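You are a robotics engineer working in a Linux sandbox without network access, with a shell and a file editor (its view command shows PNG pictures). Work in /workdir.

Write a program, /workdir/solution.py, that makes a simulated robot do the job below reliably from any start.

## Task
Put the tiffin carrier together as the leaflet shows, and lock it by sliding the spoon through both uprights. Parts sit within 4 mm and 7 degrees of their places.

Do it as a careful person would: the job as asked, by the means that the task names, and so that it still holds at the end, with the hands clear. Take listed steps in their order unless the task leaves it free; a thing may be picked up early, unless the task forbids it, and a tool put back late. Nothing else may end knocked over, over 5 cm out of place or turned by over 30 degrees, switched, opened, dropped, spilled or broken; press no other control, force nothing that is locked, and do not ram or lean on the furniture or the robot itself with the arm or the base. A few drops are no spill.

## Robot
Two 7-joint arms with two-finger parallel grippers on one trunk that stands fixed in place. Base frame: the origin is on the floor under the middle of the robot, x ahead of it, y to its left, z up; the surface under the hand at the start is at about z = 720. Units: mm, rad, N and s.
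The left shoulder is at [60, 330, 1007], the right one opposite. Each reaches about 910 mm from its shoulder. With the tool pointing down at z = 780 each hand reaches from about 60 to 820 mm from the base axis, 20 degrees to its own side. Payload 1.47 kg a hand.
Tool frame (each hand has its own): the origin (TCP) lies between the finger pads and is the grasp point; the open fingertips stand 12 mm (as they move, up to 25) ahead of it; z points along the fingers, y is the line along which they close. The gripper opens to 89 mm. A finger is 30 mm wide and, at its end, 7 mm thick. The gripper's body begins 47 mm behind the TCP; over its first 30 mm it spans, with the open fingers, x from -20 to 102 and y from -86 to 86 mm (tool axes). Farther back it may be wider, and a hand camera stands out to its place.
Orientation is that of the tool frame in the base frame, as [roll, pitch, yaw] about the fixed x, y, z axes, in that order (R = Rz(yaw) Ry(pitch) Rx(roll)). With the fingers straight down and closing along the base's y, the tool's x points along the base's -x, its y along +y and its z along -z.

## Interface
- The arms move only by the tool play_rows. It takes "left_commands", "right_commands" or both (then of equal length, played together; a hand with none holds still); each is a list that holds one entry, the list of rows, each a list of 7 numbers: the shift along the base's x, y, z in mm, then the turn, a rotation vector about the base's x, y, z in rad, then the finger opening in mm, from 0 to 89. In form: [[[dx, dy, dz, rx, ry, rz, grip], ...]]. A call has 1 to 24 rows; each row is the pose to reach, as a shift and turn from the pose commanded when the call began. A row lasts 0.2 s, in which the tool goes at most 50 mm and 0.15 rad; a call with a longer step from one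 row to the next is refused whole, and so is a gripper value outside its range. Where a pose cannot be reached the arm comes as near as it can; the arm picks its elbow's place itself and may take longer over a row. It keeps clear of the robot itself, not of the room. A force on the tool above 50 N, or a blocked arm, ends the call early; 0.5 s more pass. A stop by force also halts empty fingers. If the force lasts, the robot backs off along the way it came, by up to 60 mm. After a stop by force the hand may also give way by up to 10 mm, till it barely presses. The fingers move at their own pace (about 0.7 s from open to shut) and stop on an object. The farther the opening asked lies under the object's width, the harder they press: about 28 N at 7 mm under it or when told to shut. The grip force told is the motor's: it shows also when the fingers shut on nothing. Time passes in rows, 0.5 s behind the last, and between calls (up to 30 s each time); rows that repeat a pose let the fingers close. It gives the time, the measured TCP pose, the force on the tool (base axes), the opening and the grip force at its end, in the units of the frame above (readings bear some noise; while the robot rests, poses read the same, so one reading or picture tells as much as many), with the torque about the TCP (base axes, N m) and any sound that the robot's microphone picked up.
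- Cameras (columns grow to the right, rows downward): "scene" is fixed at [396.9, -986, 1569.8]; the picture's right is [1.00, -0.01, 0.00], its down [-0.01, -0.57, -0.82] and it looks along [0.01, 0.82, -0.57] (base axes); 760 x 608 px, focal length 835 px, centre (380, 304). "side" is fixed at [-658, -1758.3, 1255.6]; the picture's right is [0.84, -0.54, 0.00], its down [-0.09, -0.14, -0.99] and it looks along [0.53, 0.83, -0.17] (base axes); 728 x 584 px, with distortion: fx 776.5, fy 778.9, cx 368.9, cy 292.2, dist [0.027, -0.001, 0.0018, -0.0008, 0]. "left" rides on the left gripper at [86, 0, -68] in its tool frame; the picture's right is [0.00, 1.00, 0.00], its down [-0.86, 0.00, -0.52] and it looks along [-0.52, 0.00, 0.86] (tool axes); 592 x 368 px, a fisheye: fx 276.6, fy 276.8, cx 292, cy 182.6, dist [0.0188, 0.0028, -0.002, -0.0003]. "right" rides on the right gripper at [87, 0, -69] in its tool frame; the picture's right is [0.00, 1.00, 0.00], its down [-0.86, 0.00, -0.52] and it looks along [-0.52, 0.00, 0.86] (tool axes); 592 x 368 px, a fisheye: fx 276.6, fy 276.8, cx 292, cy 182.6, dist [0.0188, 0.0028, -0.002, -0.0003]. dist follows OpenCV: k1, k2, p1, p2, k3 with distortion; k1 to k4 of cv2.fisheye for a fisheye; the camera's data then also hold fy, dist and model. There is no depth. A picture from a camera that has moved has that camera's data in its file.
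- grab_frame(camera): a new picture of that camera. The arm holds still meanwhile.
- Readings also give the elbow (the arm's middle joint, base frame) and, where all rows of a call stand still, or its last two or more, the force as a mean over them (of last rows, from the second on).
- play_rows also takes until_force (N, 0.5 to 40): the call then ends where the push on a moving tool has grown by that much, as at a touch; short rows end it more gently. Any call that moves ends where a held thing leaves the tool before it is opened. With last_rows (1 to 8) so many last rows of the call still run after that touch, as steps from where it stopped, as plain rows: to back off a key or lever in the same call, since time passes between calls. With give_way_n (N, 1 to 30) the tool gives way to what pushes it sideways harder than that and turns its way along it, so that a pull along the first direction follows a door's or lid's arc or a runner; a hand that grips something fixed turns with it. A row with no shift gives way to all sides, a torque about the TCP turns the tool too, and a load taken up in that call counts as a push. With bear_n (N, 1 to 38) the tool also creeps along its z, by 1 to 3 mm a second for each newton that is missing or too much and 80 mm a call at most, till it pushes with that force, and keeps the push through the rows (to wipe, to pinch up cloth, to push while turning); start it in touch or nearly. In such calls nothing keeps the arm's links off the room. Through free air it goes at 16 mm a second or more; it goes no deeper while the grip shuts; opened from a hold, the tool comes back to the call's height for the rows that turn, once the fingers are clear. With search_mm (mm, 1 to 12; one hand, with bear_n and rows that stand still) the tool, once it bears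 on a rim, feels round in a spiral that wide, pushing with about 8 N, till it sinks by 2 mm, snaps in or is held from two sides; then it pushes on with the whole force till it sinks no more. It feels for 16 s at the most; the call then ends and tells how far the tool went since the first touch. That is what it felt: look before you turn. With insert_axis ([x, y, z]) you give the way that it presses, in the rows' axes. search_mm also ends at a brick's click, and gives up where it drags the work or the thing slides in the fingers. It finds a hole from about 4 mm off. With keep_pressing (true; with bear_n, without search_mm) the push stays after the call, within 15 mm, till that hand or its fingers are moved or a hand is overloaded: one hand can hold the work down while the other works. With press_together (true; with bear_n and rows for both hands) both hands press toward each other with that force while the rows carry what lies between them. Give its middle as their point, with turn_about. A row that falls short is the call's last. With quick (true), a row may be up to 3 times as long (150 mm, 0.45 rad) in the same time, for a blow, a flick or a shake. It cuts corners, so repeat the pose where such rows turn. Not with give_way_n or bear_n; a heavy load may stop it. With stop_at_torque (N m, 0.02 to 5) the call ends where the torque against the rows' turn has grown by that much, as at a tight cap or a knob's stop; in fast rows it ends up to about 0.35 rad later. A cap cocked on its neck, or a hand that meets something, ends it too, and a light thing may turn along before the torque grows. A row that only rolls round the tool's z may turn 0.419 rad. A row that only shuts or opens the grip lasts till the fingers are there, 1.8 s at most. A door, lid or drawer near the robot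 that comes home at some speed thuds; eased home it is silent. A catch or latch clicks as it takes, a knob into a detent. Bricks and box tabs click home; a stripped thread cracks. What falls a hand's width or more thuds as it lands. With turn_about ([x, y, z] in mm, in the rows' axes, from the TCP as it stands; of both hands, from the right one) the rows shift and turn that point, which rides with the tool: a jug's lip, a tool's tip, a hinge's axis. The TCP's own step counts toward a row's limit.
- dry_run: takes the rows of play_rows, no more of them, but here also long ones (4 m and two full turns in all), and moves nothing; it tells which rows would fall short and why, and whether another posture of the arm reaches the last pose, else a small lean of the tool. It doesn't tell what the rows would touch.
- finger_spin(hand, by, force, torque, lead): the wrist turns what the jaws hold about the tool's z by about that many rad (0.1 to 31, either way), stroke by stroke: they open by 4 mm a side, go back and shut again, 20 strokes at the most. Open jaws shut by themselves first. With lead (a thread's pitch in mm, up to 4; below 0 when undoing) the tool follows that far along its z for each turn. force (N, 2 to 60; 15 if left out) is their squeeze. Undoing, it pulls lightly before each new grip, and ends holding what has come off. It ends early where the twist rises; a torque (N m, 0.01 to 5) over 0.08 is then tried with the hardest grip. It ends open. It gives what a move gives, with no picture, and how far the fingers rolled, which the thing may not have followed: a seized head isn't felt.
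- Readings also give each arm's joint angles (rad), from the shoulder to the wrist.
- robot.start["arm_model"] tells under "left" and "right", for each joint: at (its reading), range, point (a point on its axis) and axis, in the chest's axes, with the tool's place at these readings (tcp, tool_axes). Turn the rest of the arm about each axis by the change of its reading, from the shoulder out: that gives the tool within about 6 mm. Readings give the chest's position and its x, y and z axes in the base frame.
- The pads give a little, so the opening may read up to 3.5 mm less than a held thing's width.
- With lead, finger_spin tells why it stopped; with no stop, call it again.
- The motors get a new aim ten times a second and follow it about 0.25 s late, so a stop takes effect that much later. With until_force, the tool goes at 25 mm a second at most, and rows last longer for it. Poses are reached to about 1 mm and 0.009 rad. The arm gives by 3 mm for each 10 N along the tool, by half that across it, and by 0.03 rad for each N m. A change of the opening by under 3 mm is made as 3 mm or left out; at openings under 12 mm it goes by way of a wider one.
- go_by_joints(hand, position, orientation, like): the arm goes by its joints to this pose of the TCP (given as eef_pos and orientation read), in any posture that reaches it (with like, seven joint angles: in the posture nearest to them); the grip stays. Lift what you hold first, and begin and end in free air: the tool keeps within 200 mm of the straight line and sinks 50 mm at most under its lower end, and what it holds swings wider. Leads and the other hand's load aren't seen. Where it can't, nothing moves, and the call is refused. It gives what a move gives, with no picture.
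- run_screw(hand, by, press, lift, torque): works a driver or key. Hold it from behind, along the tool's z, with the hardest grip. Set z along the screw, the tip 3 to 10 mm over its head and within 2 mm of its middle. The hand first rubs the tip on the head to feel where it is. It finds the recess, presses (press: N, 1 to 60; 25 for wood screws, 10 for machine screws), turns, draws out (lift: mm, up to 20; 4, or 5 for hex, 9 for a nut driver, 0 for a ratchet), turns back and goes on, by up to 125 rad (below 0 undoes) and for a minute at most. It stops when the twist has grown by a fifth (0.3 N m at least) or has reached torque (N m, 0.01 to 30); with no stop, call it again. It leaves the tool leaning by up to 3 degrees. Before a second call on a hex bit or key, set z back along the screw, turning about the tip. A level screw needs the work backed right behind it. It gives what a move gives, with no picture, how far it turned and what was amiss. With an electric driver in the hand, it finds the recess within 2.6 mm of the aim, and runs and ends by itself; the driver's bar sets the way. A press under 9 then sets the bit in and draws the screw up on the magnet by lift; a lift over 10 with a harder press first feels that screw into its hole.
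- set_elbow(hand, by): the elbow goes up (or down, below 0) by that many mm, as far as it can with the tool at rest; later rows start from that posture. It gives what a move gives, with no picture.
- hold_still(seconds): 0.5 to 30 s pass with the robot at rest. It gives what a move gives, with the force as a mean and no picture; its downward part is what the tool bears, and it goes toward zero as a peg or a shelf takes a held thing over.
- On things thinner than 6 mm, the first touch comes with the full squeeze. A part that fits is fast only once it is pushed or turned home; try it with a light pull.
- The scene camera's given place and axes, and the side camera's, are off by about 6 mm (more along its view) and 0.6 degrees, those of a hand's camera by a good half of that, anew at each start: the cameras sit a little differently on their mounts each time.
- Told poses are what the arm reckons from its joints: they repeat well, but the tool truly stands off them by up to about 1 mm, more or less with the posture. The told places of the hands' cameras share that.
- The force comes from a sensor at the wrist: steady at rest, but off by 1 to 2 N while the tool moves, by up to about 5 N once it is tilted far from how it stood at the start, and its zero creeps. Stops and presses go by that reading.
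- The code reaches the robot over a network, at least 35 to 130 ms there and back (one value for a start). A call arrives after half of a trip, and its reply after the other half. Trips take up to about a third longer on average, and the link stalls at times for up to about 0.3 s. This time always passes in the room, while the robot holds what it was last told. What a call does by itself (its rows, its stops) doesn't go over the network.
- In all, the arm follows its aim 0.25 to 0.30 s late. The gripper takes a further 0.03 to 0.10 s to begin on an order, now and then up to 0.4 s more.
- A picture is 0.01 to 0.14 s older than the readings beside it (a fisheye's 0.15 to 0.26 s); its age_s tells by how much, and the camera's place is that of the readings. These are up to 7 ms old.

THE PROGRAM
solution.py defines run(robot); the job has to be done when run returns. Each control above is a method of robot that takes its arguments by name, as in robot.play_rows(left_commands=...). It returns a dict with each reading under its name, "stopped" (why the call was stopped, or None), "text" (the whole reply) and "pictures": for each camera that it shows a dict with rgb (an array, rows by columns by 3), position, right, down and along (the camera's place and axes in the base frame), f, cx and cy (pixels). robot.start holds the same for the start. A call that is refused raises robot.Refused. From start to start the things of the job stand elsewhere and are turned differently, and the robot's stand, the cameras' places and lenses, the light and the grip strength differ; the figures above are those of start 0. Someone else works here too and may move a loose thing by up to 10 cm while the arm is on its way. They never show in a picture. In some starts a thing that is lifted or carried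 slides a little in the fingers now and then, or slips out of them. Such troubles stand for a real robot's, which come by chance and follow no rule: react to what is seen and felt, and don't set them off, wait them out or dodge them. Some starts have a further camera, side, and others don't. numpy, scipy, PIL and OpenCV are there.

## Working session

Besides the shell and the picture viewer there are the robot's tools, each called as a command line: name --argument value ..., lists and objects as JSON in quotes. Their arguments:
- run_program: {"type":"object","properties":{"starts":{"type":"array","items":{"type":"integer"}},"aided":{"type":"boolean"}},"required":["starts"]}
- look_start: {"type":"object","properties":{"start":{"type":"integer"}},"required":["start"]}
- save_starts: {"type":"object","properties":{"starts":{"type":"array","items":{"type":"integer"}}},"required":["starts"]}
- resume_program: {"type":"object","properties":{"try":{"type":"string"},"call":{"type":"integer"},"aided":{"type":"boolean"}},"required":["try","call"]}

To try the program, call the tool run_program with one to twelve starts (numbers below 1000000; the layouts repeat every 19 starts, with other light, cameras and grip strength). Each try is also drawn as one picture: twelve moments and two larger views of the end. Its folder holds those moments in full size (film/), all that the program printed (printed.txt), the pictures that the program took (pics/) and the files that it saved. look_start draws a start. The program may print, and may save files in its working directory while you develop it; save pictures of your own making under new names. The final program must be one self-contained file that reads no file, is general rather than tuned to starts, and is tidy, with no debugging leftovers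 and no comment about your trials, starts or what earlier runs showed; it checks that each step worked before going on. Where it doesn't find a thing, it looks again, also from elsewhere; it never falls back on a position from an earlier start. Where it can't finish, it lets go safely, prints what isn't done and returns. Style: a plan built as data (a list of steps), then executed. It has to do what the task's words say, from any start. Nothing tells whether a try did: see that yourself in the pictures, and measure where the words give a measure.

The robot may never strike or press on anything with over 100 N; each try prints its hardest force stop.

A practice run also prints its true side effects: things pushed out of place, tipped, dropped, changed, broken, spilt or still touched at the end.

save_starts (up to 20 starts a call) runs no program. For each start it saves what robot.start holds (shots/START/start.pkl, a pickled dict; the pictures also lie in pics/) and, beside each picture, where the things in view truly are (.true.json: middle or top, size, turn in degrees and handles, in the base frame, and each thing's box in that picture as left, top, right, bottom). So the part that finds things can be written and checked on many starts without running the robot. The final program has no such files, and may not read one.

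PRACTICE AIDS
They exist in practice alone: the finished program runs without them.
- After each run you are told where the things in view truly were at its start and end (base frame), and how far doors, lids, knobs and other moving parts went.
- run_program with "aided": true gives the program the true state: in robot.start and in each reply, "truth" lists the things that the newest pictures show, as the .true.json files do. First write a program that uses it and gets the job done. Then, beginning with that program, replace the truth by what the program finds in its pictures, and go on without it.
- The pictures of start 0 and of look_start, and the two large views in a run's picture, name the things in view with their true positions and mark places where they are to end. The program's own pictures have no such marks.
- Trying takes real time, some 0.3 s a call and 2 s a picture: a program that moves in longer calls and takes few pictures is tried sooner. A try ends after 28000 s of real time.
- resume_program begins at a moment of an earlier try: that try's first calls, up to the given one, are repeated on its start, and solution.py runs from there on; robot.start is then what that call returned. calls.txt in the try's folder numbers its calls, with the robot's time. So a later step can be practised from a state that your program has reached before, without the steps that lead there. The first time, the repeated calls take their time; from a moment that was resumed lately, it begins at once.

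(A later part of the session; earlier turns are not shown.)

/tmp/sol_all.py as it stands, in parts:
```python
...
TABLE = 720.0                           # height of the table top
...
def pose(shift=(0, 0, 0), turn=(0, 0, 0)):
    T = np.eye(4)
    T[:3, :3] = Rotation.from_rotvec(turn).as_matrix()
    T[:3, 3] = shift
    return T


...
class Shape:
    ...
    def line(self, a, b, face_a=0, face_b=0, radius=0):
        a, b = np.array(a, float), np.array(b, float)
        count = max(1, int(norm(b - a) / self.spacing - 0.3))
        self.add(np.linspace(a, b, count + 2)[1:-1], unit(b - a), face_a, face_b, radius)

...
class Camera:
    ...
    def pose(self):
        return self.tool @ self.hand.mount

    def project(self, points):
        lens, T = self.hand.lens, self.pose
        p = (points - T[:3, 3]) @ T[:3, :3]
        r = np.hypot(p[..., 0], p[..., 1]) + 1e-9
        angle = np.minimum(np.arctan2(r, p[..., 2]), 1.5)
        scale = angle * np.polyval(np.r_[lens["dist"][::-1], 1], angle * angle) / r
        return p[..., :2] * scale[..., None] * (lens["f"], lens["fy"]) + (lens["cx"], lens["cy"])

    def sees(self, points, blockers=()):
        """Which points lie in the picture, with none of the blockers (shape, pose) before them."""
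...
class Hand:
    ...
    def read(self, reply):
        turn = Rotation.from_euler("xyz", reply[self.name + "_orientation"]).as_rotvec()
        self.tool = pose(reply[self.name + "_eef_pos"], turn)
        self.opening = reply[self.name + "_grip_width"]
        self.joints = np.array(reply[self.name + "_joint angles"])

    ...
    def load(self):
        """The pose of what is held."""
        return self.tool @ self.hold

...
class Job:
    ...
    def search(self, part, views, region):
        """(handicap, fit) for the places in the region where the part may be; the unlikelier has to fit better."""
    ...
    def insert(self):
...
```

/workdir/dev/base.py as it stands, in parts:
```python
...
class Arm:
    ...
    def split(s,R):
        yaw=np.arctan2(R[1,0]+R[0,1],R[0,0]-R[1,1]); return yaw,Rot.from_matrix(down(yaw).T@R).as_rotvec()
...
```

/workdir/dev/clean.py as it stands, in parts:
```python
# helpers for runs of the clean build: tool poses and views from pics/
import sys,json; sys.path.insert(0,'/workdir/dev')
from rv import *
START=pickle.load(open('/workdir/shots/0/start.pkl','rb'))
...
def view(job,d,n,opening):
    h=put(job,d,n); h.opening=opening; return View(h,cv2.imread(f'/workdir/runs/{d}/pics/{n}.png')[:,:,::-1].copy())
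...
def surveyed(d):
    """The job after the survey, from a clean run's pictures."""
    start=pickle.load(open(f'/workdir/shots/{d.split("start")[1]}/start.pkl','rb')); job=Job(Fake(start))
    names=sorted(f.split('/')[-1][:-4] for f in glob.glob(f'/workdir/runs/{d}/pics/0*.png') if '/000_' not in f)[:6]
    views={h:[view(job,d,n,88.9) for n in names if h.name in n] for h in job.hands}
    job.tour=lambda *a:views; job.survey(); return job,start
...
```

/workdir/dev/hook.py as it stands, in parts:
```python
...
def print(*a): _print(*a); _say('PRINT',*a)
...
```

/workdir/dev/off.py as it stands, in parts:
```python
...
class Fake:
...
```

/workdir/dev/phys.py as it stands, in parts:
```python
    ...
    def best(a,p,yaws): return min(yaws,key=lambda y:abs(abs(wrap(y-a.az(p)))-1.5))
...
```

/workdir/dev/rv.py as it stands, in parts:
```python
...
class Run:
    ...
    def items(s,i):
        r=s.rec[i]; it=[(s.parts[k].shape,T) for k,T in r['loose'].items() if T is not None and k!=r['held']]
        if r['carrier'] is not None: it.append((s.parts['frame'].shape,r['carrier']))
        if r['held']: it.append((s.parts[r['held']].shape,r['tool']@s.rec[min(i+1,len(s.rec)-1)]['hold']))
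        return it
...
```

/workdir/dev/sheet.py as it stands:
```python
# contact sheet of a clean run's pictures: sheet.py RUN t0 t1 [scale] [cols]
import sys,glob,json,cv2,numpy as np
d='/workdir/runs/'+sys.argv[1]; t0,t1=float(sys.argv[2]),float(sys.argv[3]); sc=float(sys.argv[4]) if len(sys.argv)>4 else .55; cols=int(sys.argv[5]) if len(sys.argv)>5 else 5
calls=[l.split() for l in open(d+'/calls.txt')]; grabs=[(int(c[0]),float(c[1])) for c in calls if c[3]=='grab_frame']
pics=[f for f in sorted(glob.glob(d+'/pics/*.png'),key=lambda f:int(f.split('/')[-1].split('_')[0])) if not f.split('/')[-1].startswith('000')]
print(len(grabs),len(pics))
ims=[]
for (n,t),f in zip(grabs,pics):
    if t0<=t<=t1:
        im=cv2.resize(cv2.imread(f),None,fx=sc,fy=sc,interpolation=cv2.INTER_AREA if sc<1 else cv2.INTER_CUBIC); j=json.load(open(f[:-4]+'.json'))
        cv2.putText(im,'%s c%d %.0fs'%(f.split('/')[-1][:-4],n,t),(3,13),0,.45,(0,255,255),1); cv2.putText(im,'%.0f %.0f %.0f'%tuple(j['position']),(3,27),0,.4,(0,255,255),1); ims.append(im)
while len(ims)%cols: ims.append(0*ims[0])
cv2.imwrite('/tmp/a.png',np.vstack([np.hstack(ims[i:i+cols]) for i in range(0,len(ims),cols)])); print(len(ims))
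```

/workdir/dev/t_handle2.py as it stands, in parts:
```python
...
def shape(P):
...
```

run_program --starts '[207,208,209,210,211,212,213,214,215,216,217,218]'

```text
start 207: the program ran to its end; ended at 610 s after 283 calls; force stops 0; side effects: none; picture: runs/037_start207/film.png
truly, at the start (base frame, mm): tiffin frame middle [352.0, 105.0, 819.0], turned 40.0 degrees; deep tiffin tin middle [312.0, 280.0, 751.0], turned -37.0 degrees; medium tiffin tin middle [302.0, -190.0, 746.0], turned 168.0 degrees; shallow tiffin tin middle [482.0, 478.0, 741.0], turned -177.0 degrees; tiffin lid middle [356.0, -47.0, 733.0], turned -93.0 degrees; tiffin handle middle [496.0, 68.0, 756.0], turned -66.0 degrees; tiffin spoon middle [530.0, 301.0, 744.0], turned -90.0 degrees; leaflet middle [706.0, -199.0, 853.0], turned -88.0 degrees
truly, at the end (base frame, mm): tiffin frame middle [352.0, 105.0, 819.0], turned 40.0 degrees; deep tiffin tin middle [353.0, 106.0, 755.0], turned 40.0 degrees; medium tiffin tin middle [353.0, 105.0, 806.0], turned -141.0 degrees; shallow tiffin tin middle [353.0, 105.0, 847.0], turned -141.0 degrees; tiffin lid middle [352.0, 105.0, 875.0], turned -116.0 degrees; tiffin handle middle [352.0, 105.0, 907.0], turned 40.0 degrees; tiffin spoon middle [365.0, 116.0, 894.0], turned 40.0 degrees
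The deep tin is in place.
Setback: the medium tin has moved.
The medium tin is in place.
The shallow tin is in place.
The lid is in place.
The handle is in place.
The spoon is in place.

start 208: the program ran to its end; ended at 733 s after 333 calls; force stops 0; side effects: none; picture: runs/037_start208/film.png
truly, at the start (base frame, mm): tiffin frame middle [486.0, 43.0, 819.0], turned -8.0 degrees; deep tiffin tin middle [451.0, 249.0, 751.0], turned 116.0 degrees; medium tiffin tin middle [460.0, -373.0, 746.0], turned -7.0 degrees; shallow tiffin tin middle [502.0, 448.0, 741.0], turned -44.0 degrees; tiffin lid middle [338.0, -128.0, 733.0], turned -128.0 degrees; tiffin handle middle [488.0, -146.0, 756.0], turned -129.0 degrees; tiffin spoon middle [580.0, 251.0, 744.0], turned -90.0 degrees
truly, at the end (base frame, mm): tiffin frame middle [486.0, 43.0, 819.0], turned -9.0 degrees; deep tiffin tin middle [486.0, 44.0, 755.0], turned -8.0 degrees; medium tiffin tin middle [486.0, 43.0, 806.0], turned 171.0 degrees; shallow tiffin tin middle [486.0, 42.0, 847.0], turned 171.0 degrees; tiffin lid middle [486.0, 42.0, 875.0], turned 71.0 degrees; tiffin handle middle [487.0, 43.0, 907.0], turned 172.0 degrees; tiffin spoon middle [469.0, 46.0, 894.0], turned 172.0 degrees
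The deep tin is in place.
The medium tin is in place.
The shallow tin is in place.
The lid is in place.
The handle is in place.
Setback: the spoon has left the fingers.
The spoon is in place.

start 209: the program ran to its end; ended at 645 s after 295 calls; force stops 0; side effects: none; picture: runs/037_start209/film.png
truly, at the start (base frame, mm): tiffin frame middle [448.0, 164.0, 819.0], turned 71.0 degrees; deep tiffin tin middle [358.0, 401.0, 751.0], turned 11.0 degrees; medium tiffin tin middle [348.0, -194.0, 746.0], turned -172.0 degrees; shallow tiffin tin middle [450.0, 563.0, 741.0], turned -113.0 degrees; tiffin lid middle [405.0, -9.0, 733.0], turned -60.0 degrees; tiffin handle middle [607.0, -4.0, 756.0], turned 141.0 degrees; tiffin spoon middle [580.0, 351.0, 744.0], turned -90.0 degrees
truly, at the end (base frame, mm): tiffin frame middle [448.0, 164.0, 819.0], turned 71.0 degrees; deep tiffin tin middle [449.0, 163.0, 755.0], turned 71.0 degrees; medium tiffin tin middle [449.0, 163.0, 806.0], turned -109.0 degrees; shallow tiffin tin middle [449.0, 162.0, 847.0], turned -108.0 degrees; tiffin lid middle [449.0, 163.0, 875.0], turned -111.0 degrees; tiffin handle middle [448.0, 164.0, 907.0], turned 72.0 degrees; tiffin spoon middle [455.0, 181.0, 894.0], turned 71.0 degrees
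The deep tin is in place.
The medium tin is in place.
The shallow tin is in place.
Setback: the lid is not between the fingers.
The lid is in place.
The handle is in place.
The spoon is in place.

start 210: the program ran to its end; ended at 616 s after 279 calls; force stops 0; side effects: none; picture: runs/037_start210/film.png
truly, at the start (base frame, mm): tiffin frame middle [501.0, 103.0, 819.0], turned 149.0 degrees; deep tiffin tin middle [478.0, 272.0, 751.0], turned 75.0 degrees; medium tiffin tin middle [521.0, -256.0, 746.0], turned 128.0 degrees; shallow tiffin tin middle [479.0, 504.0, 741.0], turned 176.0 degrees; tiffin lid middle [421.0, -49.0, 733.0], turned 89.0 degrees; tiffin handle middle [574.0, -63.0, 756.0], turned -156.0 degrees; tiffin spoon middle [630.0, 251.0, 744.0], turned -90.0 degrees
truly, at the end (base frame, mm): tiffin frame middle [500.0, 103.0, 819.0], turned 150.0 degrees; deep tiffin tin middle [500.0, 102.0, 755.0], turned -30.0 degrees; medium tiffin tin middle [501.0, 102.0, 806.0], turned -30.0 degrees; shallow tiffin tin middle [501.0, 103.0, 847.0], turned 150.0 degrees; tiffin lid middle [500.0, 102.0, 875.0], turned 3.0 degrees; tiffin handle middle [500.0, 103.0, 907.0], turned 150.0 degrees; tiffin spoon middle [486.0, 112.0, 894.0], turned 150.0 degrees
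The deep tin is in place.
The medium tin is in place.
The shallow tin is in place.
The lid is in place.
The handle is in place.
The spoon is in place.

start 211: the program ran to its end; ended at 611 s after 280 calls; force stops 0; side effects: none; picture: runs/037_start211/film.png
truly, at the start (base frame, mm): tiffin frame middle [332.0, 53.0, 819.0], turned -74.0 degrees; deep tiffin tin middle [352.0, 224.0, 751.0], turned 155.0 degrees; medium tiffin tin middle [533.0, -339.0, 746.0], turned -29.0 degrees; shallow tiffin tin middle [354.0, 486.0, 741.0], turned -124.0 degrees; tiffin lid middle [317.0, -100.0, 733.0], turned -82.0 degrees; tiffin handle middle [470.0, 17.0, 756.0], turned 76.0 degrees; tiffin spoon middle [530.0, 201.0, 744.0], turned -90.0 degrees; leaflet middle [760.0, -140.0, 853.0], turned -93.0 degrees
truly, at the end (base frame, mm): tiffin frame middle [332.0, 53.0, 819.0], turned -74.0 degrees; deep tiffin tin middle [332.0, 53.0, 755.0], turned 106.0 degrees; medium tiffin tin middle [332.0, 54.0, 806.0], turned 106.0 degrees; shallow tiffin tin middle [331.0, 53.0, 847.0], turned 106.0 degrees; tiffin lid middle [332.0, 54.0, 875.0], turned 142.0 degrees; tiffin handle middle [331.0, 53.0, 907.0], turned -74.0 degrees; tiffin spoon middle [337.0, 36.0, 894.0], turned -75.0 degrees
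The deep tin is in place.
The medium tin is in place.
The shallow tin is in place.
The lid is in place.
The handle is in place.
The spoon is in place.

start 212: the program ran to its end; ended at 1077 s after 488 calls; force stops 0; side effects: none; picture: runs/037_start212/film.png
truly, at the start (base frame, mm): tiffin frame middle [338.0, 224.0, 819.0], turned -27.0 degrees; deep tiffin tin middle [344.0, 503.0, 751.0], turned -82.0 degrees; medium tiffin tin middle [481.0, -216.0, 746.0], turned -122.0 degrees; shallow tiffin tin middle [496.0, 627.0, 741.0], turned -179.0 degrees; tiffin lid middle [451.0, 50.0, 733.0], turned -109.0 degrees; tiffin handle middle [668.0, 272.0, 756.0], turned 36.0 degrees; tiffin spoon middle [530.0, 351.0, 744.0], turned -90.0 degrees; leaflet middle [731.0, -70.0, 853.0], turned -94.0 degrees; tiffin carrier carton middle [790.0, 730.0, 840.0], turned -98.0 degrees
truly, at the end (base frame, mm): tiffin frame middle [338.0, 224.0, 819.0], turned -27.0 degrees; deep tiffin tin middle [338.0, 224.0, 755.0], turned -27.0 degrees; medium tiffin tin middle [337.0, 223.0, 806.0], turned 154.0 degrees; shallow tiffin tin middle [338.0, 223.0, 847.0], turned 154.0 degrees; tiffin lid middle [337.0, 223.0, 875.0], turned 164.0 degrees; tiffin handle middle [338.0, 223.0, 907.0], turned -27.0 degrees; tiffin spoon middle [354.0, 216.0, 894.0], turned -27.0 degrees
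The deep tin is in place.
Setback: the medium tin has left the fingers.
The medium tin is in place.
The shallow tin is in place.
The lid is in place.
The handle is in place.
Setback: the spoon has left the fingers.
Setback: the spoon has left the fingers.
Setback: the spoon has left the fingers.
The spoon is in place.

start 213: the program ran to its end; ended at 638 s after 286 calls; force stops 0; side effects: none; picture: runs/037_start213/film.png
truly, at the start (base frame, mm): tiffin frame middle [397.0, 42.0, 819.0], turned 78.0 degrees; deep tiffin tin middle [316.0, 201.0, 751.0], turned -177.0 degrees; medium tiffin tin middle [425.0, -351.0, 746.0], turned -15.0 degrees; shallow tiffin tin middle [470.0, 402.0, 741.0], turned 101.0 degrees; tiffin lid middle [326.0, -173.0, 733.0], turned -81.0 degrees; tiffin handle middle [492.0, -133.0, 756.0], turned -42.0 degrees; tiffin spoon middle [530.0, 151.0, 744.0], turned -90.0 degrees; leaflet middle [735.0, -270.0, 853.0], turned -80.0 degrees
truly, at the end (base frame, mm): tiffin frame middle [398.0, 42.0, 819.0], turned 78.0 degrees; deep tiffin tin middle [398.0, 42.0, 755.0], turned -101.0 degrees; medium tiffin tin middle [399.0, 42.0, 806.0], turned 78.0 degrees; shallow tiffin tin middle [398.0, 41.0, 847.0], turned -101.0 degrees; tiffin lid middle [398.0, 42.0, 875.0], turned 120.0 degrees; tiffin handle middle [398.0, 42.0, 907.0], turned 79.0 degrees; tiffin spoon middle [401.0, 60.0, 894.0], turned 78.0 degrees
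The deep tin is in place.
Setback: the medium tin has moved.
The medium tin is in place.
The shallow tin is in place.
The lid is in place.
The handle is in place.
The spoon is in place.

start 214: the program ran to its end; ended at 598 s after 280 calls; force stops 0; side effects: none; picture: runs/037_start214/film.png
truly, at the start (base frame, mm): tiffin frame middle [348.0, 124.0, 819.0], turned -128.0 degrees; deep tiffin tin middle [290.0, 327.0, 751.0], turned 85.0 degrees; medium tiffin tin middle [374.0, -263.0, 746.0], turned 125.0 degrees; shallow tiffin tin middle [442.0, 461.0, 741.0], turned -12.0 degrees; tiffin lid middle [289.0, -43.0, 733.0], turned -93.0 degrees; tiffin handle middle [535.0, -22.0, 756.0], turned -1.0 degrees; tiffin spoon middle [530.0, 251.0, 744.0], turned -90.0 degrees; leaflet middle [741.0, -127.0, 853.0], turned -91.0 degrees
truly, at the end (base frame, mm): tiffin frame middle [348.0, 124.0, 819.0], turned -128.0 degrees; deep tiffin tin middle [348.0, 125.0, 755.0], turned 52.0 degrees; medium tiffin tin middle [348.0, 125.0, 806.0], turned 52.0 degrees; shallow tiffin tin middle [348.0, 125.0, 847.0], turned 52.0 degrees; tiffin lid middle [348.0, 123.0, 875.0], turned -106.0 degrees; tiffin handle middle [348.0, 124.0, 907.0], turned 52.0 degrees; tiffin spoon middle [359.0, 137.0, 894.0], turned 52.0 degrees
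The deep tin is in place.
Setback: the medium tin has moved.
The medium tin is in place.
The shallow tin is in place.
The lid is in place.
The handle is in place.
The spoon is in place.

start 215: the program ran to its end; ended at 1006 s after 417 calls; force stops 0; side effects: tiffin spoon on the floor; picture: runs/037_start215/film.png
truly, at the start (base frame, mm): tiffin frame middle [540.0, 225.0, 819.0], turned -43.0 degrees; deep tiffin tin middle [570.0, 419.0, 751.0], turned 15.0 degrees; medium tiffin tin middle [646.0, -301.0, 746.0], turned -47.0 degrees; shallow tiffin tin middle [878.0, 177.0, 741.0], turned -108.0 degrees; tiffin lid middle [506.0, -26.0, 733.0], turned 84.0 degrees; tiffin handle middle [664.0, 61.0, 756.0], turned -19.0 degrees; tiffin spoon middle [730.0, 251.0, 744.0], turned -90.0 degrees
truly, at the end (base frame, mm): tiffin frame middle [540.0, 224.0, 819.0], turned -44.0 degrees; deep tiffin tin middle [540.0, 223.0, 755.0], turned -44.0 degrees; medium tiffin tin middle [540.0, 222.0, 806.0], turned 137.0 degrees; shallow tiffin tin middle [540.0, 222.0, 847.0], turned -43.0 degrees; tiffin lid middle [541.0, 223.0, 875.0], turned 20.0 degrees; tiffin handle middle [540.0, 224.0, 907.0], turned -44.0 degrees; tiffin spoon middle [205.0, 179.0, 33.0], turned -129.0 degrees
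The deep tin is in place.
The medium tin is in place.
The shallow tin is in place.
The lid is in place.
The handle is in place.
Setback: the spoon has left the fingers.
Setback: the spoon has left the fingers.
Setback: the spoon has left the fingers.
Stopping: the spoon cannot be found. Not done: spoon.

start 216: the program ran to its end; ended at 604 s after 278 calls; force stops 0; side effects: none; picture: runs/037_start216/film.png
truly, at the start (base frame, mm): tiffin frame middle [474.0, 149.0, 819.0], turned 80.0 degrees; deep tiffin tin middle [329.0, 430.0, 751.0], turned -73.0 degrees; medium tiffin tin middle [381.0, -248.0, 746.0], turned 130.0 degrees; shallow tiffin tin middle [557.0, 501.0, 741.0], turned -93.0 degrees; tiffin lid middle [345.0, -50.0, 733.0], turned -65.0 degrees; tiffin handle middle [572.0, -143.0, 756.0], turned -133.0 degrees; tiffin spoon middle [580.0, 301.0, 744.0], turned -90.0 degrees
truly, at the end (base frame, mm): tiffin frame middle [474.0, 149.0, 819.0], turned 80.0 degrees; deep tiffin tin middle [475.0, 148.0, 755.0], turned -100.0 degrees; medium tiffin tin middle [474.0, 149.0, 806.0], turned -100.0 degrees; shallow tiffin tin middle [474.0, 149.0, 847.0], turned -100.0 degrees; tiffin lid middle [474.0, 149.0, 875.0], turned -16.0 degrees; tiffin handle middle [474.0, 149.0, 907.0], turned -100.0 degrees; tiffin spoon middle [477.0, 167.0, 894.0], turned 81.0 degrees
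The deep tin is in place.
The medium tin is in place.
The shallow tin is in place.
The lid is in place.
The handle is in place.
The spoon is in place.

start 217: the program ran to its end; ended at 586 s after 273 calls; force stops 0; side effects: none; picture: runs/037_start217/film.png
truly, at the start (base frame, mm): tiffin frame middle [282.0, 151.0, 819.0], turned -178.0 degrees; deep tiffin tin middle [274.0, 359.0, 751.0], turned 74.0 degrees; medium tiffin tin middle [333.0, -172.0, 746.0], turned 148.0 degrees; shallow tiffin tin middle [319.0, 579.0, 741.0], turned 124.0 degrees; tiffin lid middle [385.0, -5.0, 733.0], turned -95.0 degrees; tiffin handle middle [540.0, 103.0, 756.0], turned 97.0 degrees; tiffin spoon middle [530.0, 351.0, 744.0], turned -90.0 degrees
truly, at the end (base frame, mm): tiffin frame middle [282.0, 150.0, 819.0], turned -177.0 degrees; deep tiffin tin middle [282.0, 149.0, 755.0], turned 3.0 degrees; medium tiffin tin middle [282.0, 148.0, 806.0], turned -177.0 degrees; shallow tiffin tin middle [283.0, 148.0, 847.0], turned 3.0 degrees; tiffin lid middle [283.0, 150.0, 875.0], turned -123.0 degrees; tiffin handle middle [281.0, 149.0, 907.0], turned 3.0 degrees; tiffin spoon middle [298.0, 150.0, 894.0], turned 3.0 degrees
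The deep tin is in place.
The medium tin is in place.
The shallow tin is in place.
The lid is in place.
The handle is in place.
The spoon is in place.

start 218: the program ran to its end; ended at 1418 s after 647 calls; force stops 0; side effects: none; picture: runs/037_start218/film.png
truly, at the start (base frame, mm): tiffin frame middle [557.0, -148.0, 819.0], turned -90.0 degrees; deep tiffin tin middle [426.0, 137.0, 751.0], turned -147.0 degrees; medium tiffin tin middle [617.0, -327.0, 746.0], turned 62.0 degrees; shallow tiffin tin middle [616.0, 391.0, 741.0], turned -154.0 degrees; tiffin lid middle [413.0, -38.0, 733.0], turned -172.0 degrees; tiffin handle middle [586.0, -4.0, 756.0], turned 57.0 degrees; tiffin spoon middle [630.0, 201.0, 744.0], turned -90.0 degrees
truly, at the end (base frame, mm): tiffin frame middle [557.0, -148.0, 819.0], turned -90.0 degrees; deep tiffin tin middle [558.0, -148.0, 755.0], turned -90.0 degrees; medium tiffin tin middle [557.0, -148.0, 806.0], turned -90.0 degrees; shallow tiffin tin middle [557.0, -148.0, 847.0], turned 90.0 degrees; tiffin lid middle [557.0, -149.0, 875.0], turned -22.0 degrees; tiffin handle middle [557.0, -148.0, 907.0], turned 91.0 degrees; tiffin spoon middle [557.0, -129.0, 894.0], turned 90.0 degrees
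The deep tin is in place.
The medium tin is in place.
The shallow tin is in place.
Setback: the lid has left the fingers.
The lid is in place.
The handle is in place.
Setback: the spoon has left the fingers.
Setback: the spoon has left the fingers.
Setback: the spoon has left the fingers.
Setback: the spoon has left the fingers.
Setback: the spoon has left the fingers.
Setback: the spoon has left the fingers.
Setback: the spoon has left the fingers.
Setback: the spoon has left the fingers.
The spoon is in place.
```

```bash
cd /workdir; python dev/sheet.py 037_start215 520 850 0.45 7
```

```text
119 119
42
```

View /tmp/a.png

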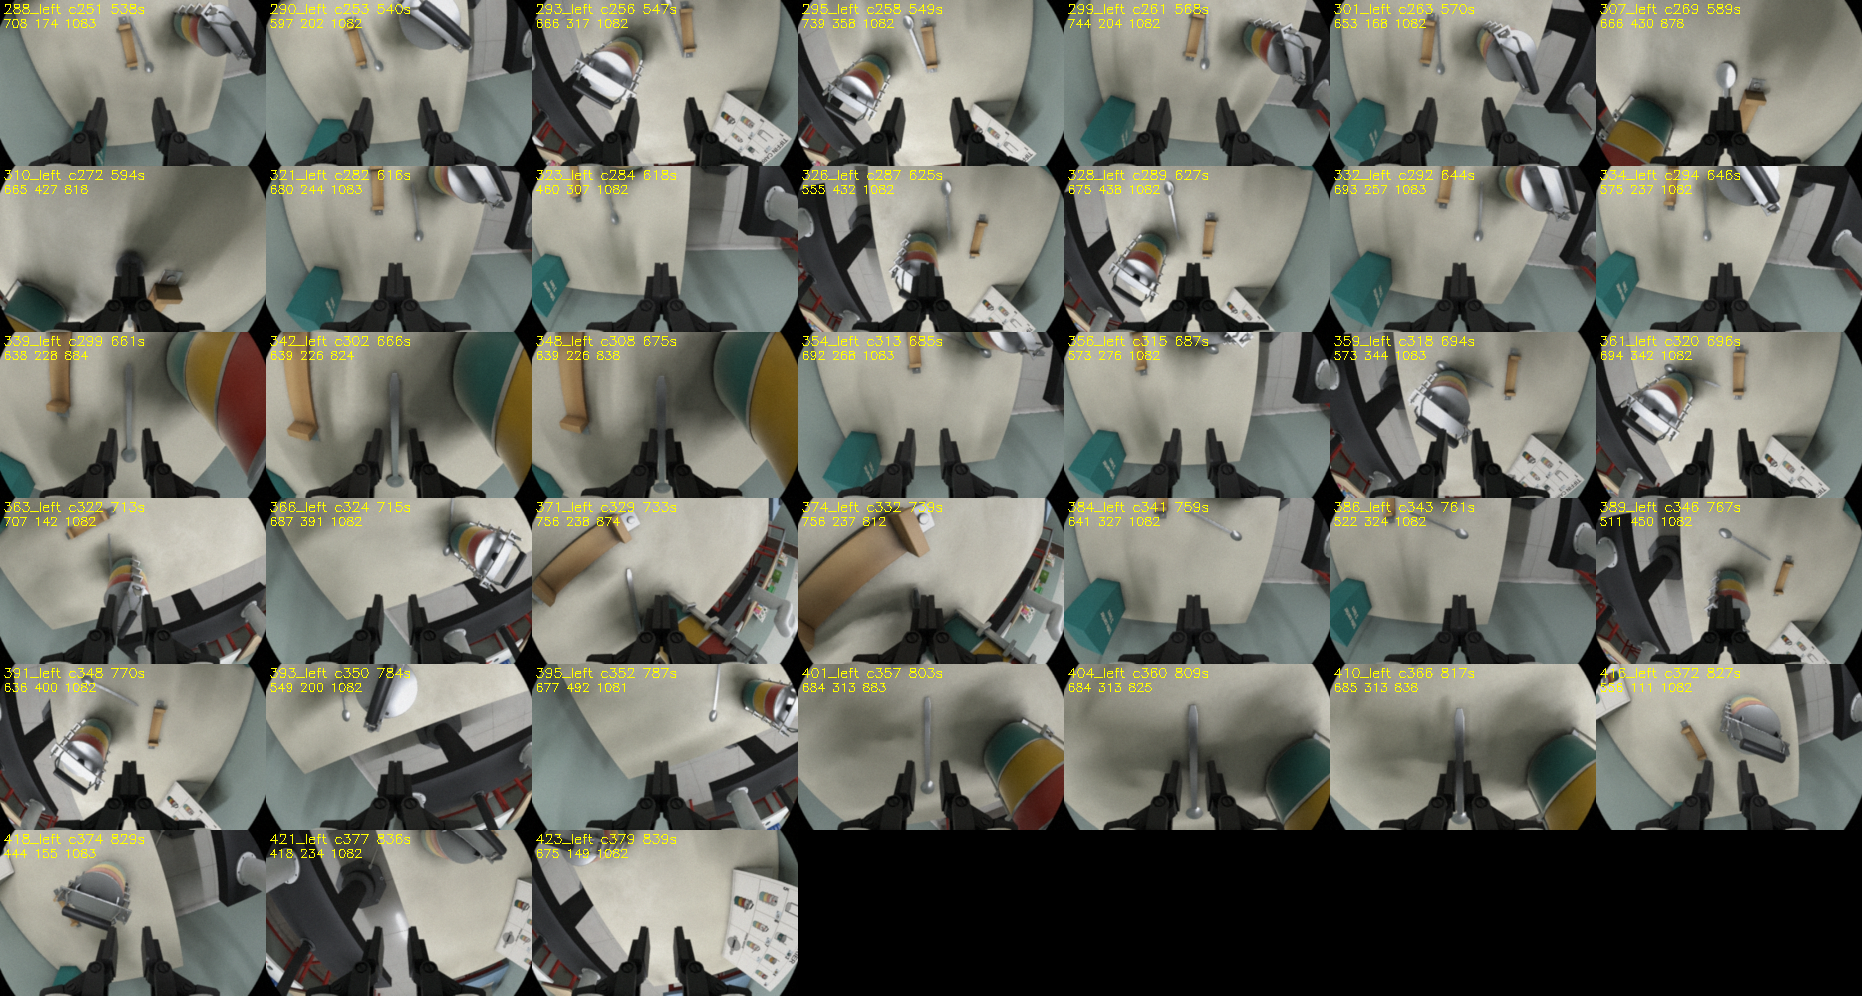

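```bash
cd /workdir && cat > dev/t_edge.py <<'E'
import sys; sys.path.insert(0,'/workdir/dev')
from clean import *
ims=[]
for d in ('037_start215','037_start210','037_start218','037_start209','037_start214'):
    job=Job(Fake(START))
    names=sorted(f.split('/')[-1][:-4] for f in glob.glob(f'/workdir/runs/{d}/pics/0*.png') if '/000_' not in f)[:6]
    views=[view(job,d,n,88.9) for n in names]
    xs,ys=np.arange(100,1100,3.),np.arange(900,-700,-3.)
    cells=np.stack([*np.meshgrid(xs,ys),np.full((len(ys),len(xs)),TABLE)],-1); best=np.full(cells.shape[:2],1e9); im=np.zeros(cells.shape,np.uint8)
    for v in views:
        ok=v.sees(cells.reshape(-1,3),v.own).reshape(best.shape); dist=norm(cells-v.pose[:3,3],axis=-1); ok&=dist<best
        im[ok]=cv2.remap(v.rgb,v.project(cells).astype(np.float32),None,1)[ok][:,::-1]; best[ok]=dist[ok]
    for x in (200,300,400,500): cv2.line(im,((x-100)//3,0),((x-100)//3,600),(0,0,255),1); cv2.putText(im,str(x),((x-100)//3-10,12),0,.35,(0,255,255))
    ims.append(im)
cv2.imwrite('/tmp/a.png',np.hstack(ims))
E
python dev/t_edge.py
```

```text
(no output)
```

View /tmp/a.png

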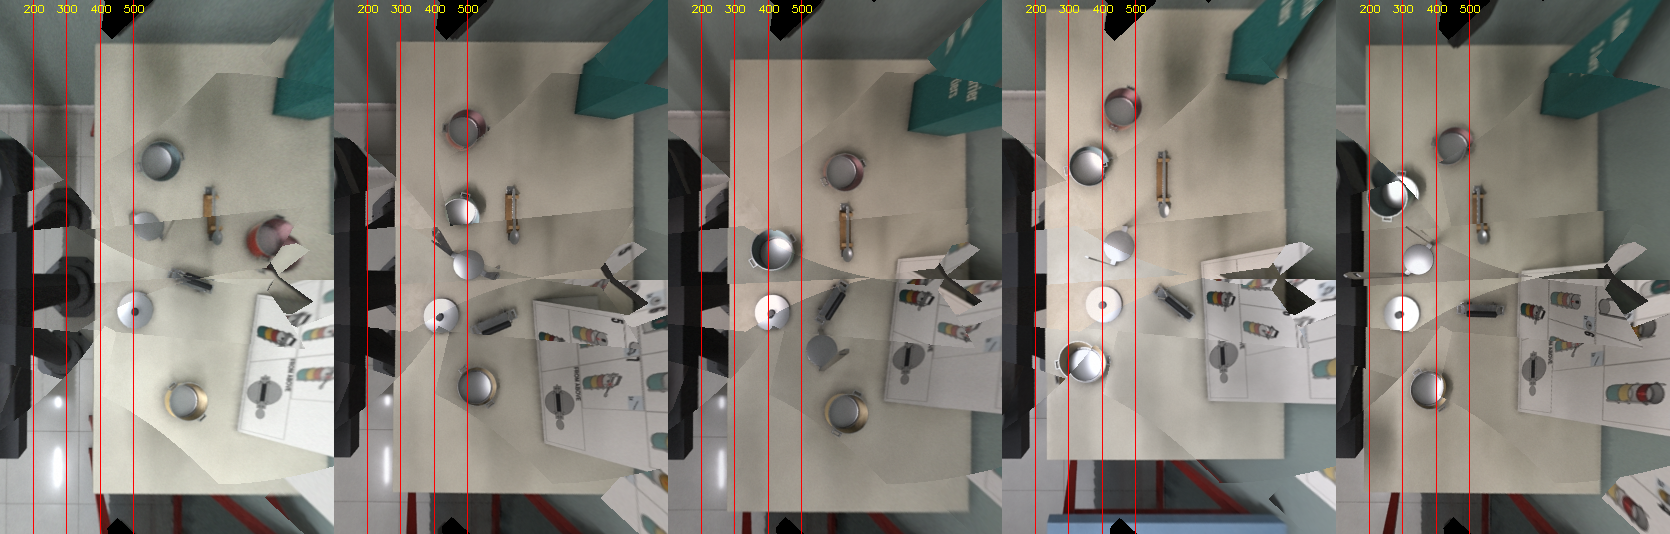

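```bash
cd /workdir && cat > dev/t_slips.py <<'E'
import glob,re,numpy as np,pickle
rows=[]
for f in sorted(glob.glob('/workdir/runs/*/log.txt')):
    L=open(f).read().split('\n')
    try: ck=list(pickle.load(open(f.replace('log.txt','ck.pkl'),'rb')).values())[-1]
    except Exception: continue
    if 'rest' not in ck: continue
    edge=ck['rest'][0,3]-350; car=ck['carrier'][:2,3]
    for i,l in enumerate(L):
        if 'left the tool' in l and 'play_rows' in l:
            p=np.array(re.findall(r'\[([-\d.]+) ([-\d.]+) ([-\d.]+)\] F',l)[0],float)
            end=next((re.findall(r'TRUE (.*) at \[([-\d.]+) ([-\d.]+) ([-\d.]+)',m) for m in L[i:i+9] if re.search('TRUE .* at ',m)),None)
            g=max(k for k in range(i) if '=== grasp' in L[k]); since=[m for m in L[g:i] if ' hold [' in m]
            ph=[m.split()[2] for m in L[i:i+6] if ' raised' in m]
            if end:
                e=np.array(end[0][1:],float); t=lambda m:float(m.split()[1][:-1])
                print(f.split('/')[3][:3],f.split('/')[3][9:],end[0][0][:7].ljust(7),'looks %2d'%len(since),'t %3.0f'%(t(l)-t(since[0]) if since else 0),'edge %4.0f'%(p[0]-edge),'car %3.0f'%np.linalg.norm(p[:2]-car),'h %3.0f'%(p[2]-720),'-> edge %4.0f dist %3.0f z %3.0f'%(e[0]-edge,np.linalg.norm(e[:2]-p[:2]),e[2]-720),*ph[:1])
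E
python dev/t_slips.py
```

```text
014 102 handle  looks  1 t   3 edge  341 car 307 h 216 -> edge  326 dist  35 z  15
014 104 medium  looks  1 t   3 edge  292 car 156 h 293 -> edge  299 dist  16 z  26
014 105 medium  looks  1 t   5 edge  129 car 258 h 294 -> edge  147 dist  73 z  26
014 106 shallow looks  1 t   7 edge  188 car 274 h 293 -> edge  186 dist  86 z  21
014 108 shallow looks  1 t   9 edge  195 car 233 h 294 -> edge  198 dist  36 z  21
016 117 shallow looks  1 t   3 edge  317 car 388 h 294 -> edge  323 dist  57 z  21
016 118 medium  looks  1 t   4 edge  284 car 467 h 294 -> edge  303 dist  20 z  26
016 118 shallow looks  1 t   7 edge  350 car 315 h 295 -> edge  299 dist  67 z  21
020 120 lid     looks  1 t   6 edge   74 car 168 h 294 -> edge   68 dist  16 z  13
020 122 medium  looks  1 t   3 edge  126 car 365 h 294 -> edge  159 dist  41 z  26
020 122 spoon   looks  1 t   3 edge  351 car 278 h 295 -> edge  343 dist  42 z  14
021 124 spoon   looks  1 t   8 edge  173 car 144 h 294 -> edge  127 dist  51 z   2
021 124 spoon   looks  1 t   9 edge  349 car 245 h 194 -> edge  349 dist  33 z  24 put_down
021 139 lid     looks  0 t   0 edge  126 car 253 h  60 -> edge  126 dist   1 z  13
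022 140 lid     looks  1 t   2 edge  114 car 237 h 154 -> edge  114 dist   1 z  13
022 140 lid     looks  7 t  57 edge  189 car  69 h 294 -> edge  220 dist  43 z 161
022 141 lid     looks  0 t   0 edge  205 car 186 h  59 -> edge  205 dist   1 z  13
022 141 handle  looks  2 t  12 edge  118 car  23 h 323 -> edge  209 dist  91 z  15
022 143 handle  looks  1 t   2 edge  327 car 269 h 170 -> edge  359 dist  32 z  36
022 146 handle  looks  3 t  21 edge  206 car  56 h 296 -> edge  152 dist  57 z  15
022 146 handle  looks  5 t  52 edge  341 car 167 h 318 -> edge  -40 dist 381 z -624
022 148 deep ti looks  1 t   5 edge  146 car 214 h 294 -> edge  101 dist  56 z  31
022 148 lid     looks  0 t   0 edge  176 car 222 h  60 -> edge  176 dist   2 z  13
022 150 lid     looks  1 t   6 edge  209 car 160 h 294 -> edge  227 dist  18 z  13
026 155 deep ti looks  1 t   6 edge  180 car 181 h 294 -> edge  214 dist  93 z  31
026 158 lid     looks  0 t   0 edge  126 car 253 h  60 -> edge  126 dist   0 z  13
026 161 deep ti looks  1 t   2 edge  175 car 263 h 174 -> edge  156 dist  23 z  31
026 161 spoon   looks  1 t   7 edge  328 car 188 h 294 -> edge  261 dist 112 z   2
026 162 handle  looks  1 t   4 edge  327 car 267 h 296 -> edge  256 dist  75 z  36
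029 172 spoon   looks  2 t  25 edge  132 car 243 h 376 -> edge  139 dist  33 z   2 meet
029 172 spoon   looks 32 t 196 edge   80 car 335 h 384 -> edge  106 dist 208 z -718 put_down
030 172 spoon   looks  6 t  68 edge  188 car 188 h 312 -> edge  152 dist 195 z   2
030 172 spoon   looks  1 t   3 edge  183 car 364 h 300 -> edge  167 dist  21 z   3 meet
031 179 shallow looks  1 t   7 edge  167 car 256 h 294 -> edge   52 dist 130 z  21
031 179 spoon   looks  1 t   7 edge  283 car 233 h 294 -> edge  343 dist  83 z   3
031 179 spoon   looks  7 t  73 edge  152 car  61 h 294 -> edge   88 dist  77 z   3
031 179 spoon   looks  1 t   5 edge  251 car 352 h 387 -> edge  260 dist  46 z   3 meet
031 179 spoon   looks  6 t  54 edge  160 car 253 h 332 -> edge  149 dist  77 z   3
031 181 deep ti looks  1 t   2 edge   66 car 210 h 176 -> edge  136 dist  70 z  31
031 181 shallow looks  1 t   3 edge  204 car 219 h 232 -> edge  246 dist  42 z  21
031 181 handle  looks  2 t  11 edge  136 car 169 h 298 -> edge   20 dist 295 z  15
031 181 handle  looks  5 t  41 edge  130 car 295 h 379 -> edge   53 dist 219 z  15
031 181 handle  looks  1 t   3 edge   -6 car 161 h 185 -> edge   46 dist  54 z  15 meet
031 182 lid     looks  1 t   3 edge  165 car 188 h 292 -> edge  167 dist   2 z  13
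031 182 lid     looks  0 t   0 edge  167 car 188 h  60 -> edge  167 dist   2 z  13
031 182 spoon   looks  1 t   3 edge  349 car 201 h 277 -> edge  374 dist  26 z   2
031 182 spoon   looks  1 t   3 edge  362 car 193 h 293 -> edge  374 dist  50 z   2 put_down
031 182 spoon   looks  1 t   4 edge  272 car 120 h 293 -> edge  326 dist  84 z   2 put_down
```

```bash
cd /workdir && cat > dev/t_vant.py <<'E'
import glob,numpy as np,pickle
seen={}
for d in sorted(glob.glob('/workdir/runs/031_*'))+sorted(glob.glob('/workdir/runs/026_*'))+sorted(glob.glob('/workdir/runs/022_*'))+sorted(glob.glob('/workdir/runs/021_*')):
    lay=int(d.split('start')[1])%19
    if lay in seen: continue
    try: ck=list(pickle.load(open(d+'/ck.pkl','rb')).values())[-1]; _,rec=pickle.load(open(d+'/views.pkl','rb'))
    except Exception as e: continue
    edge=ck['rest'][0,3]-350; out={}
    for r in rec:
        if r['held']: out.setdefault(r['held'][:4],[]).append(int((r['tool']@r['hold'])[0,3]-edge))
    seen[lay]=1; print(lay,'front-edge %.0f'%(ck['first'][:,0].min()-edge),{k:v[1:4] for k,v in out.items()})
E
python dev/t_vant.py
```

```text
5 front-edge 109 {'deep': [130, 301, 168], 'medi': [300, 129, 168], 'shal': [118, 363, 167], 'lid': [152, 127, 168], 'hand': [261, 59, 168], 'spoo': [211, 62, 284]}
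6 front-edge 125 {'deep': [266, 116, 160], 'medi': [121, 184, 159], 'shal': [266, 116, 160], 'lid': [1, 229, 160], 'hand': [15, 230, 159], 'spoo': [362, 143, 25]}
7 front-edge 99 {'deep': [28, 344, 245], 'medi': [361, 70, 243], 'shal': [70, 313, 243], 'lid': [75, 396, 242], 'hand': [373, 76, 243], 'spoo': [380, 64, 275]}
8 front-edge 94 {'deep': [142, 72, 103], 'medi': [72, 142, 102], 'shal': [52, 141, 71], 'lid': [58, 132, 102], 'hand': [144, 74, 102], 'spoo': [342, 220, 220]}
9 front-edge 133 {'deep': [66, 287, 276], 'medi': [286, 66, 276], 'shal': [266, 325, 276], 'lid': [349, 187, 276], 'hand': [432, 116, 276], 'spoo': [284, 117, 276]}
10 front-edge 117 {'deep': [135, 144, 96], 'medi': [95, 141, 146], 'shal': [245, 100, 50], 'lid': [141, 114, 146], 'hand': [62, -13, 119], 'spoo': [66, -10, 325]}
11 front-edge 166 {'deep': [-20, 231, 176], 'medi': [193, -22, 176], 'shal': [198, 372, 176], 'lid': [167, 163, 135], 'hand': [273, 18, 175], 'spoo': [372, 374, 325]}
12 front-edge 139 {'deep': [168, 6, 174], 'medi': [7, 201, 174], 'shal': [357, 54, 174], 'lid': [290, 46, 174], 'hand': [309, 7, 174], 'spoo': [367, 63, 115]}
13 front-edge 99 {'deep': [231, 431, 261], 'medi': [296, 49, 261], 'shal': [182, 474, 261], 'lid': [184, 283, 261], 'hand': [385, 96, 261], 'spoo': [352, 63, 340]}
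14 front-edge 94 {'deep': [96, 155, 143], 'medi': [153, 63, 142], 'shal': [88, 240, 142], 'lid': [276, 69, 143], 'hand': [179, 47, 143], 'spoo': [32, 114, 301]}
15 front-edge 124 {'deep': [76, 102, 125], 'medi': [103, 55, 124], 'shal': [55, 103, 124], 'lid': [201, 56, 124], 'hand': [227, 55, 125], 'spoo': [182, 57, 228]}
16 front-edge 168 {'deep': [349, 115, 234], 'medi': [157, 316, 234], 'shal': [351, 120, 234], 'lid': [81, 330, 234], 'hand': [84, 316, 234], 'spoo': [264, 69, 361]}
0 front-edge 119 {'deep': [34, 306, 219], 'medi': [212, 51, 218], 'shal': [31, 307, 218], 'lid': [355, 51, 219], 'hand': [353, 51, 218], 'spoo': [331, 26, 277]}
1 front-edge 140 {'deep': [288, 172, 221], 'medi': [172, 264, 220], 'shal': [285, 172, 220], 'lid': [85, 336, 220], 'hand': [95, 205, 221], 'spoo': [411, 246, 62]}
2 front-edge 136 {'deep': [56, 270, 151], 'medi': [365, 154, 150], 'shal': [337, 126, 150], 'lid': [57, 293, 150], 'hand': [291, 37, 151], 'spoo': [270, 32, 202]}
3 front-edge 157 {'deep': [215, 162, 122], 'medi': [69, 141, 158], 'shal': [207, 72, 157], 'lid': [317, 69, 157], 'hand': [183, 71, 157], 'spoo': [153, 83, 321]}
4 front-edge 136 {'deep': [59, 216, 217], 'medi': [217, 57, 218], 'shal': [315, 56, 218], 'lid': [98, 373, 217], 'hand': [364, 47, 218], 'spoo': [349, 35, 255]}
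17 front-edge 122 {'deep': [127, 139, 172], 'medi': [266, 127, 172], 'shal': [111, 217, 172], 'lid': [227, 127, 147]}
18 front-edge 108 {'deep': [307, 159, 256], 'medi': [205, 225, 255], 'shal': [232, 205, 256], 'lid': [185, 226, 256], 'hand': [186, 225, 255], 'spoo': [336, 303, 74]}
```

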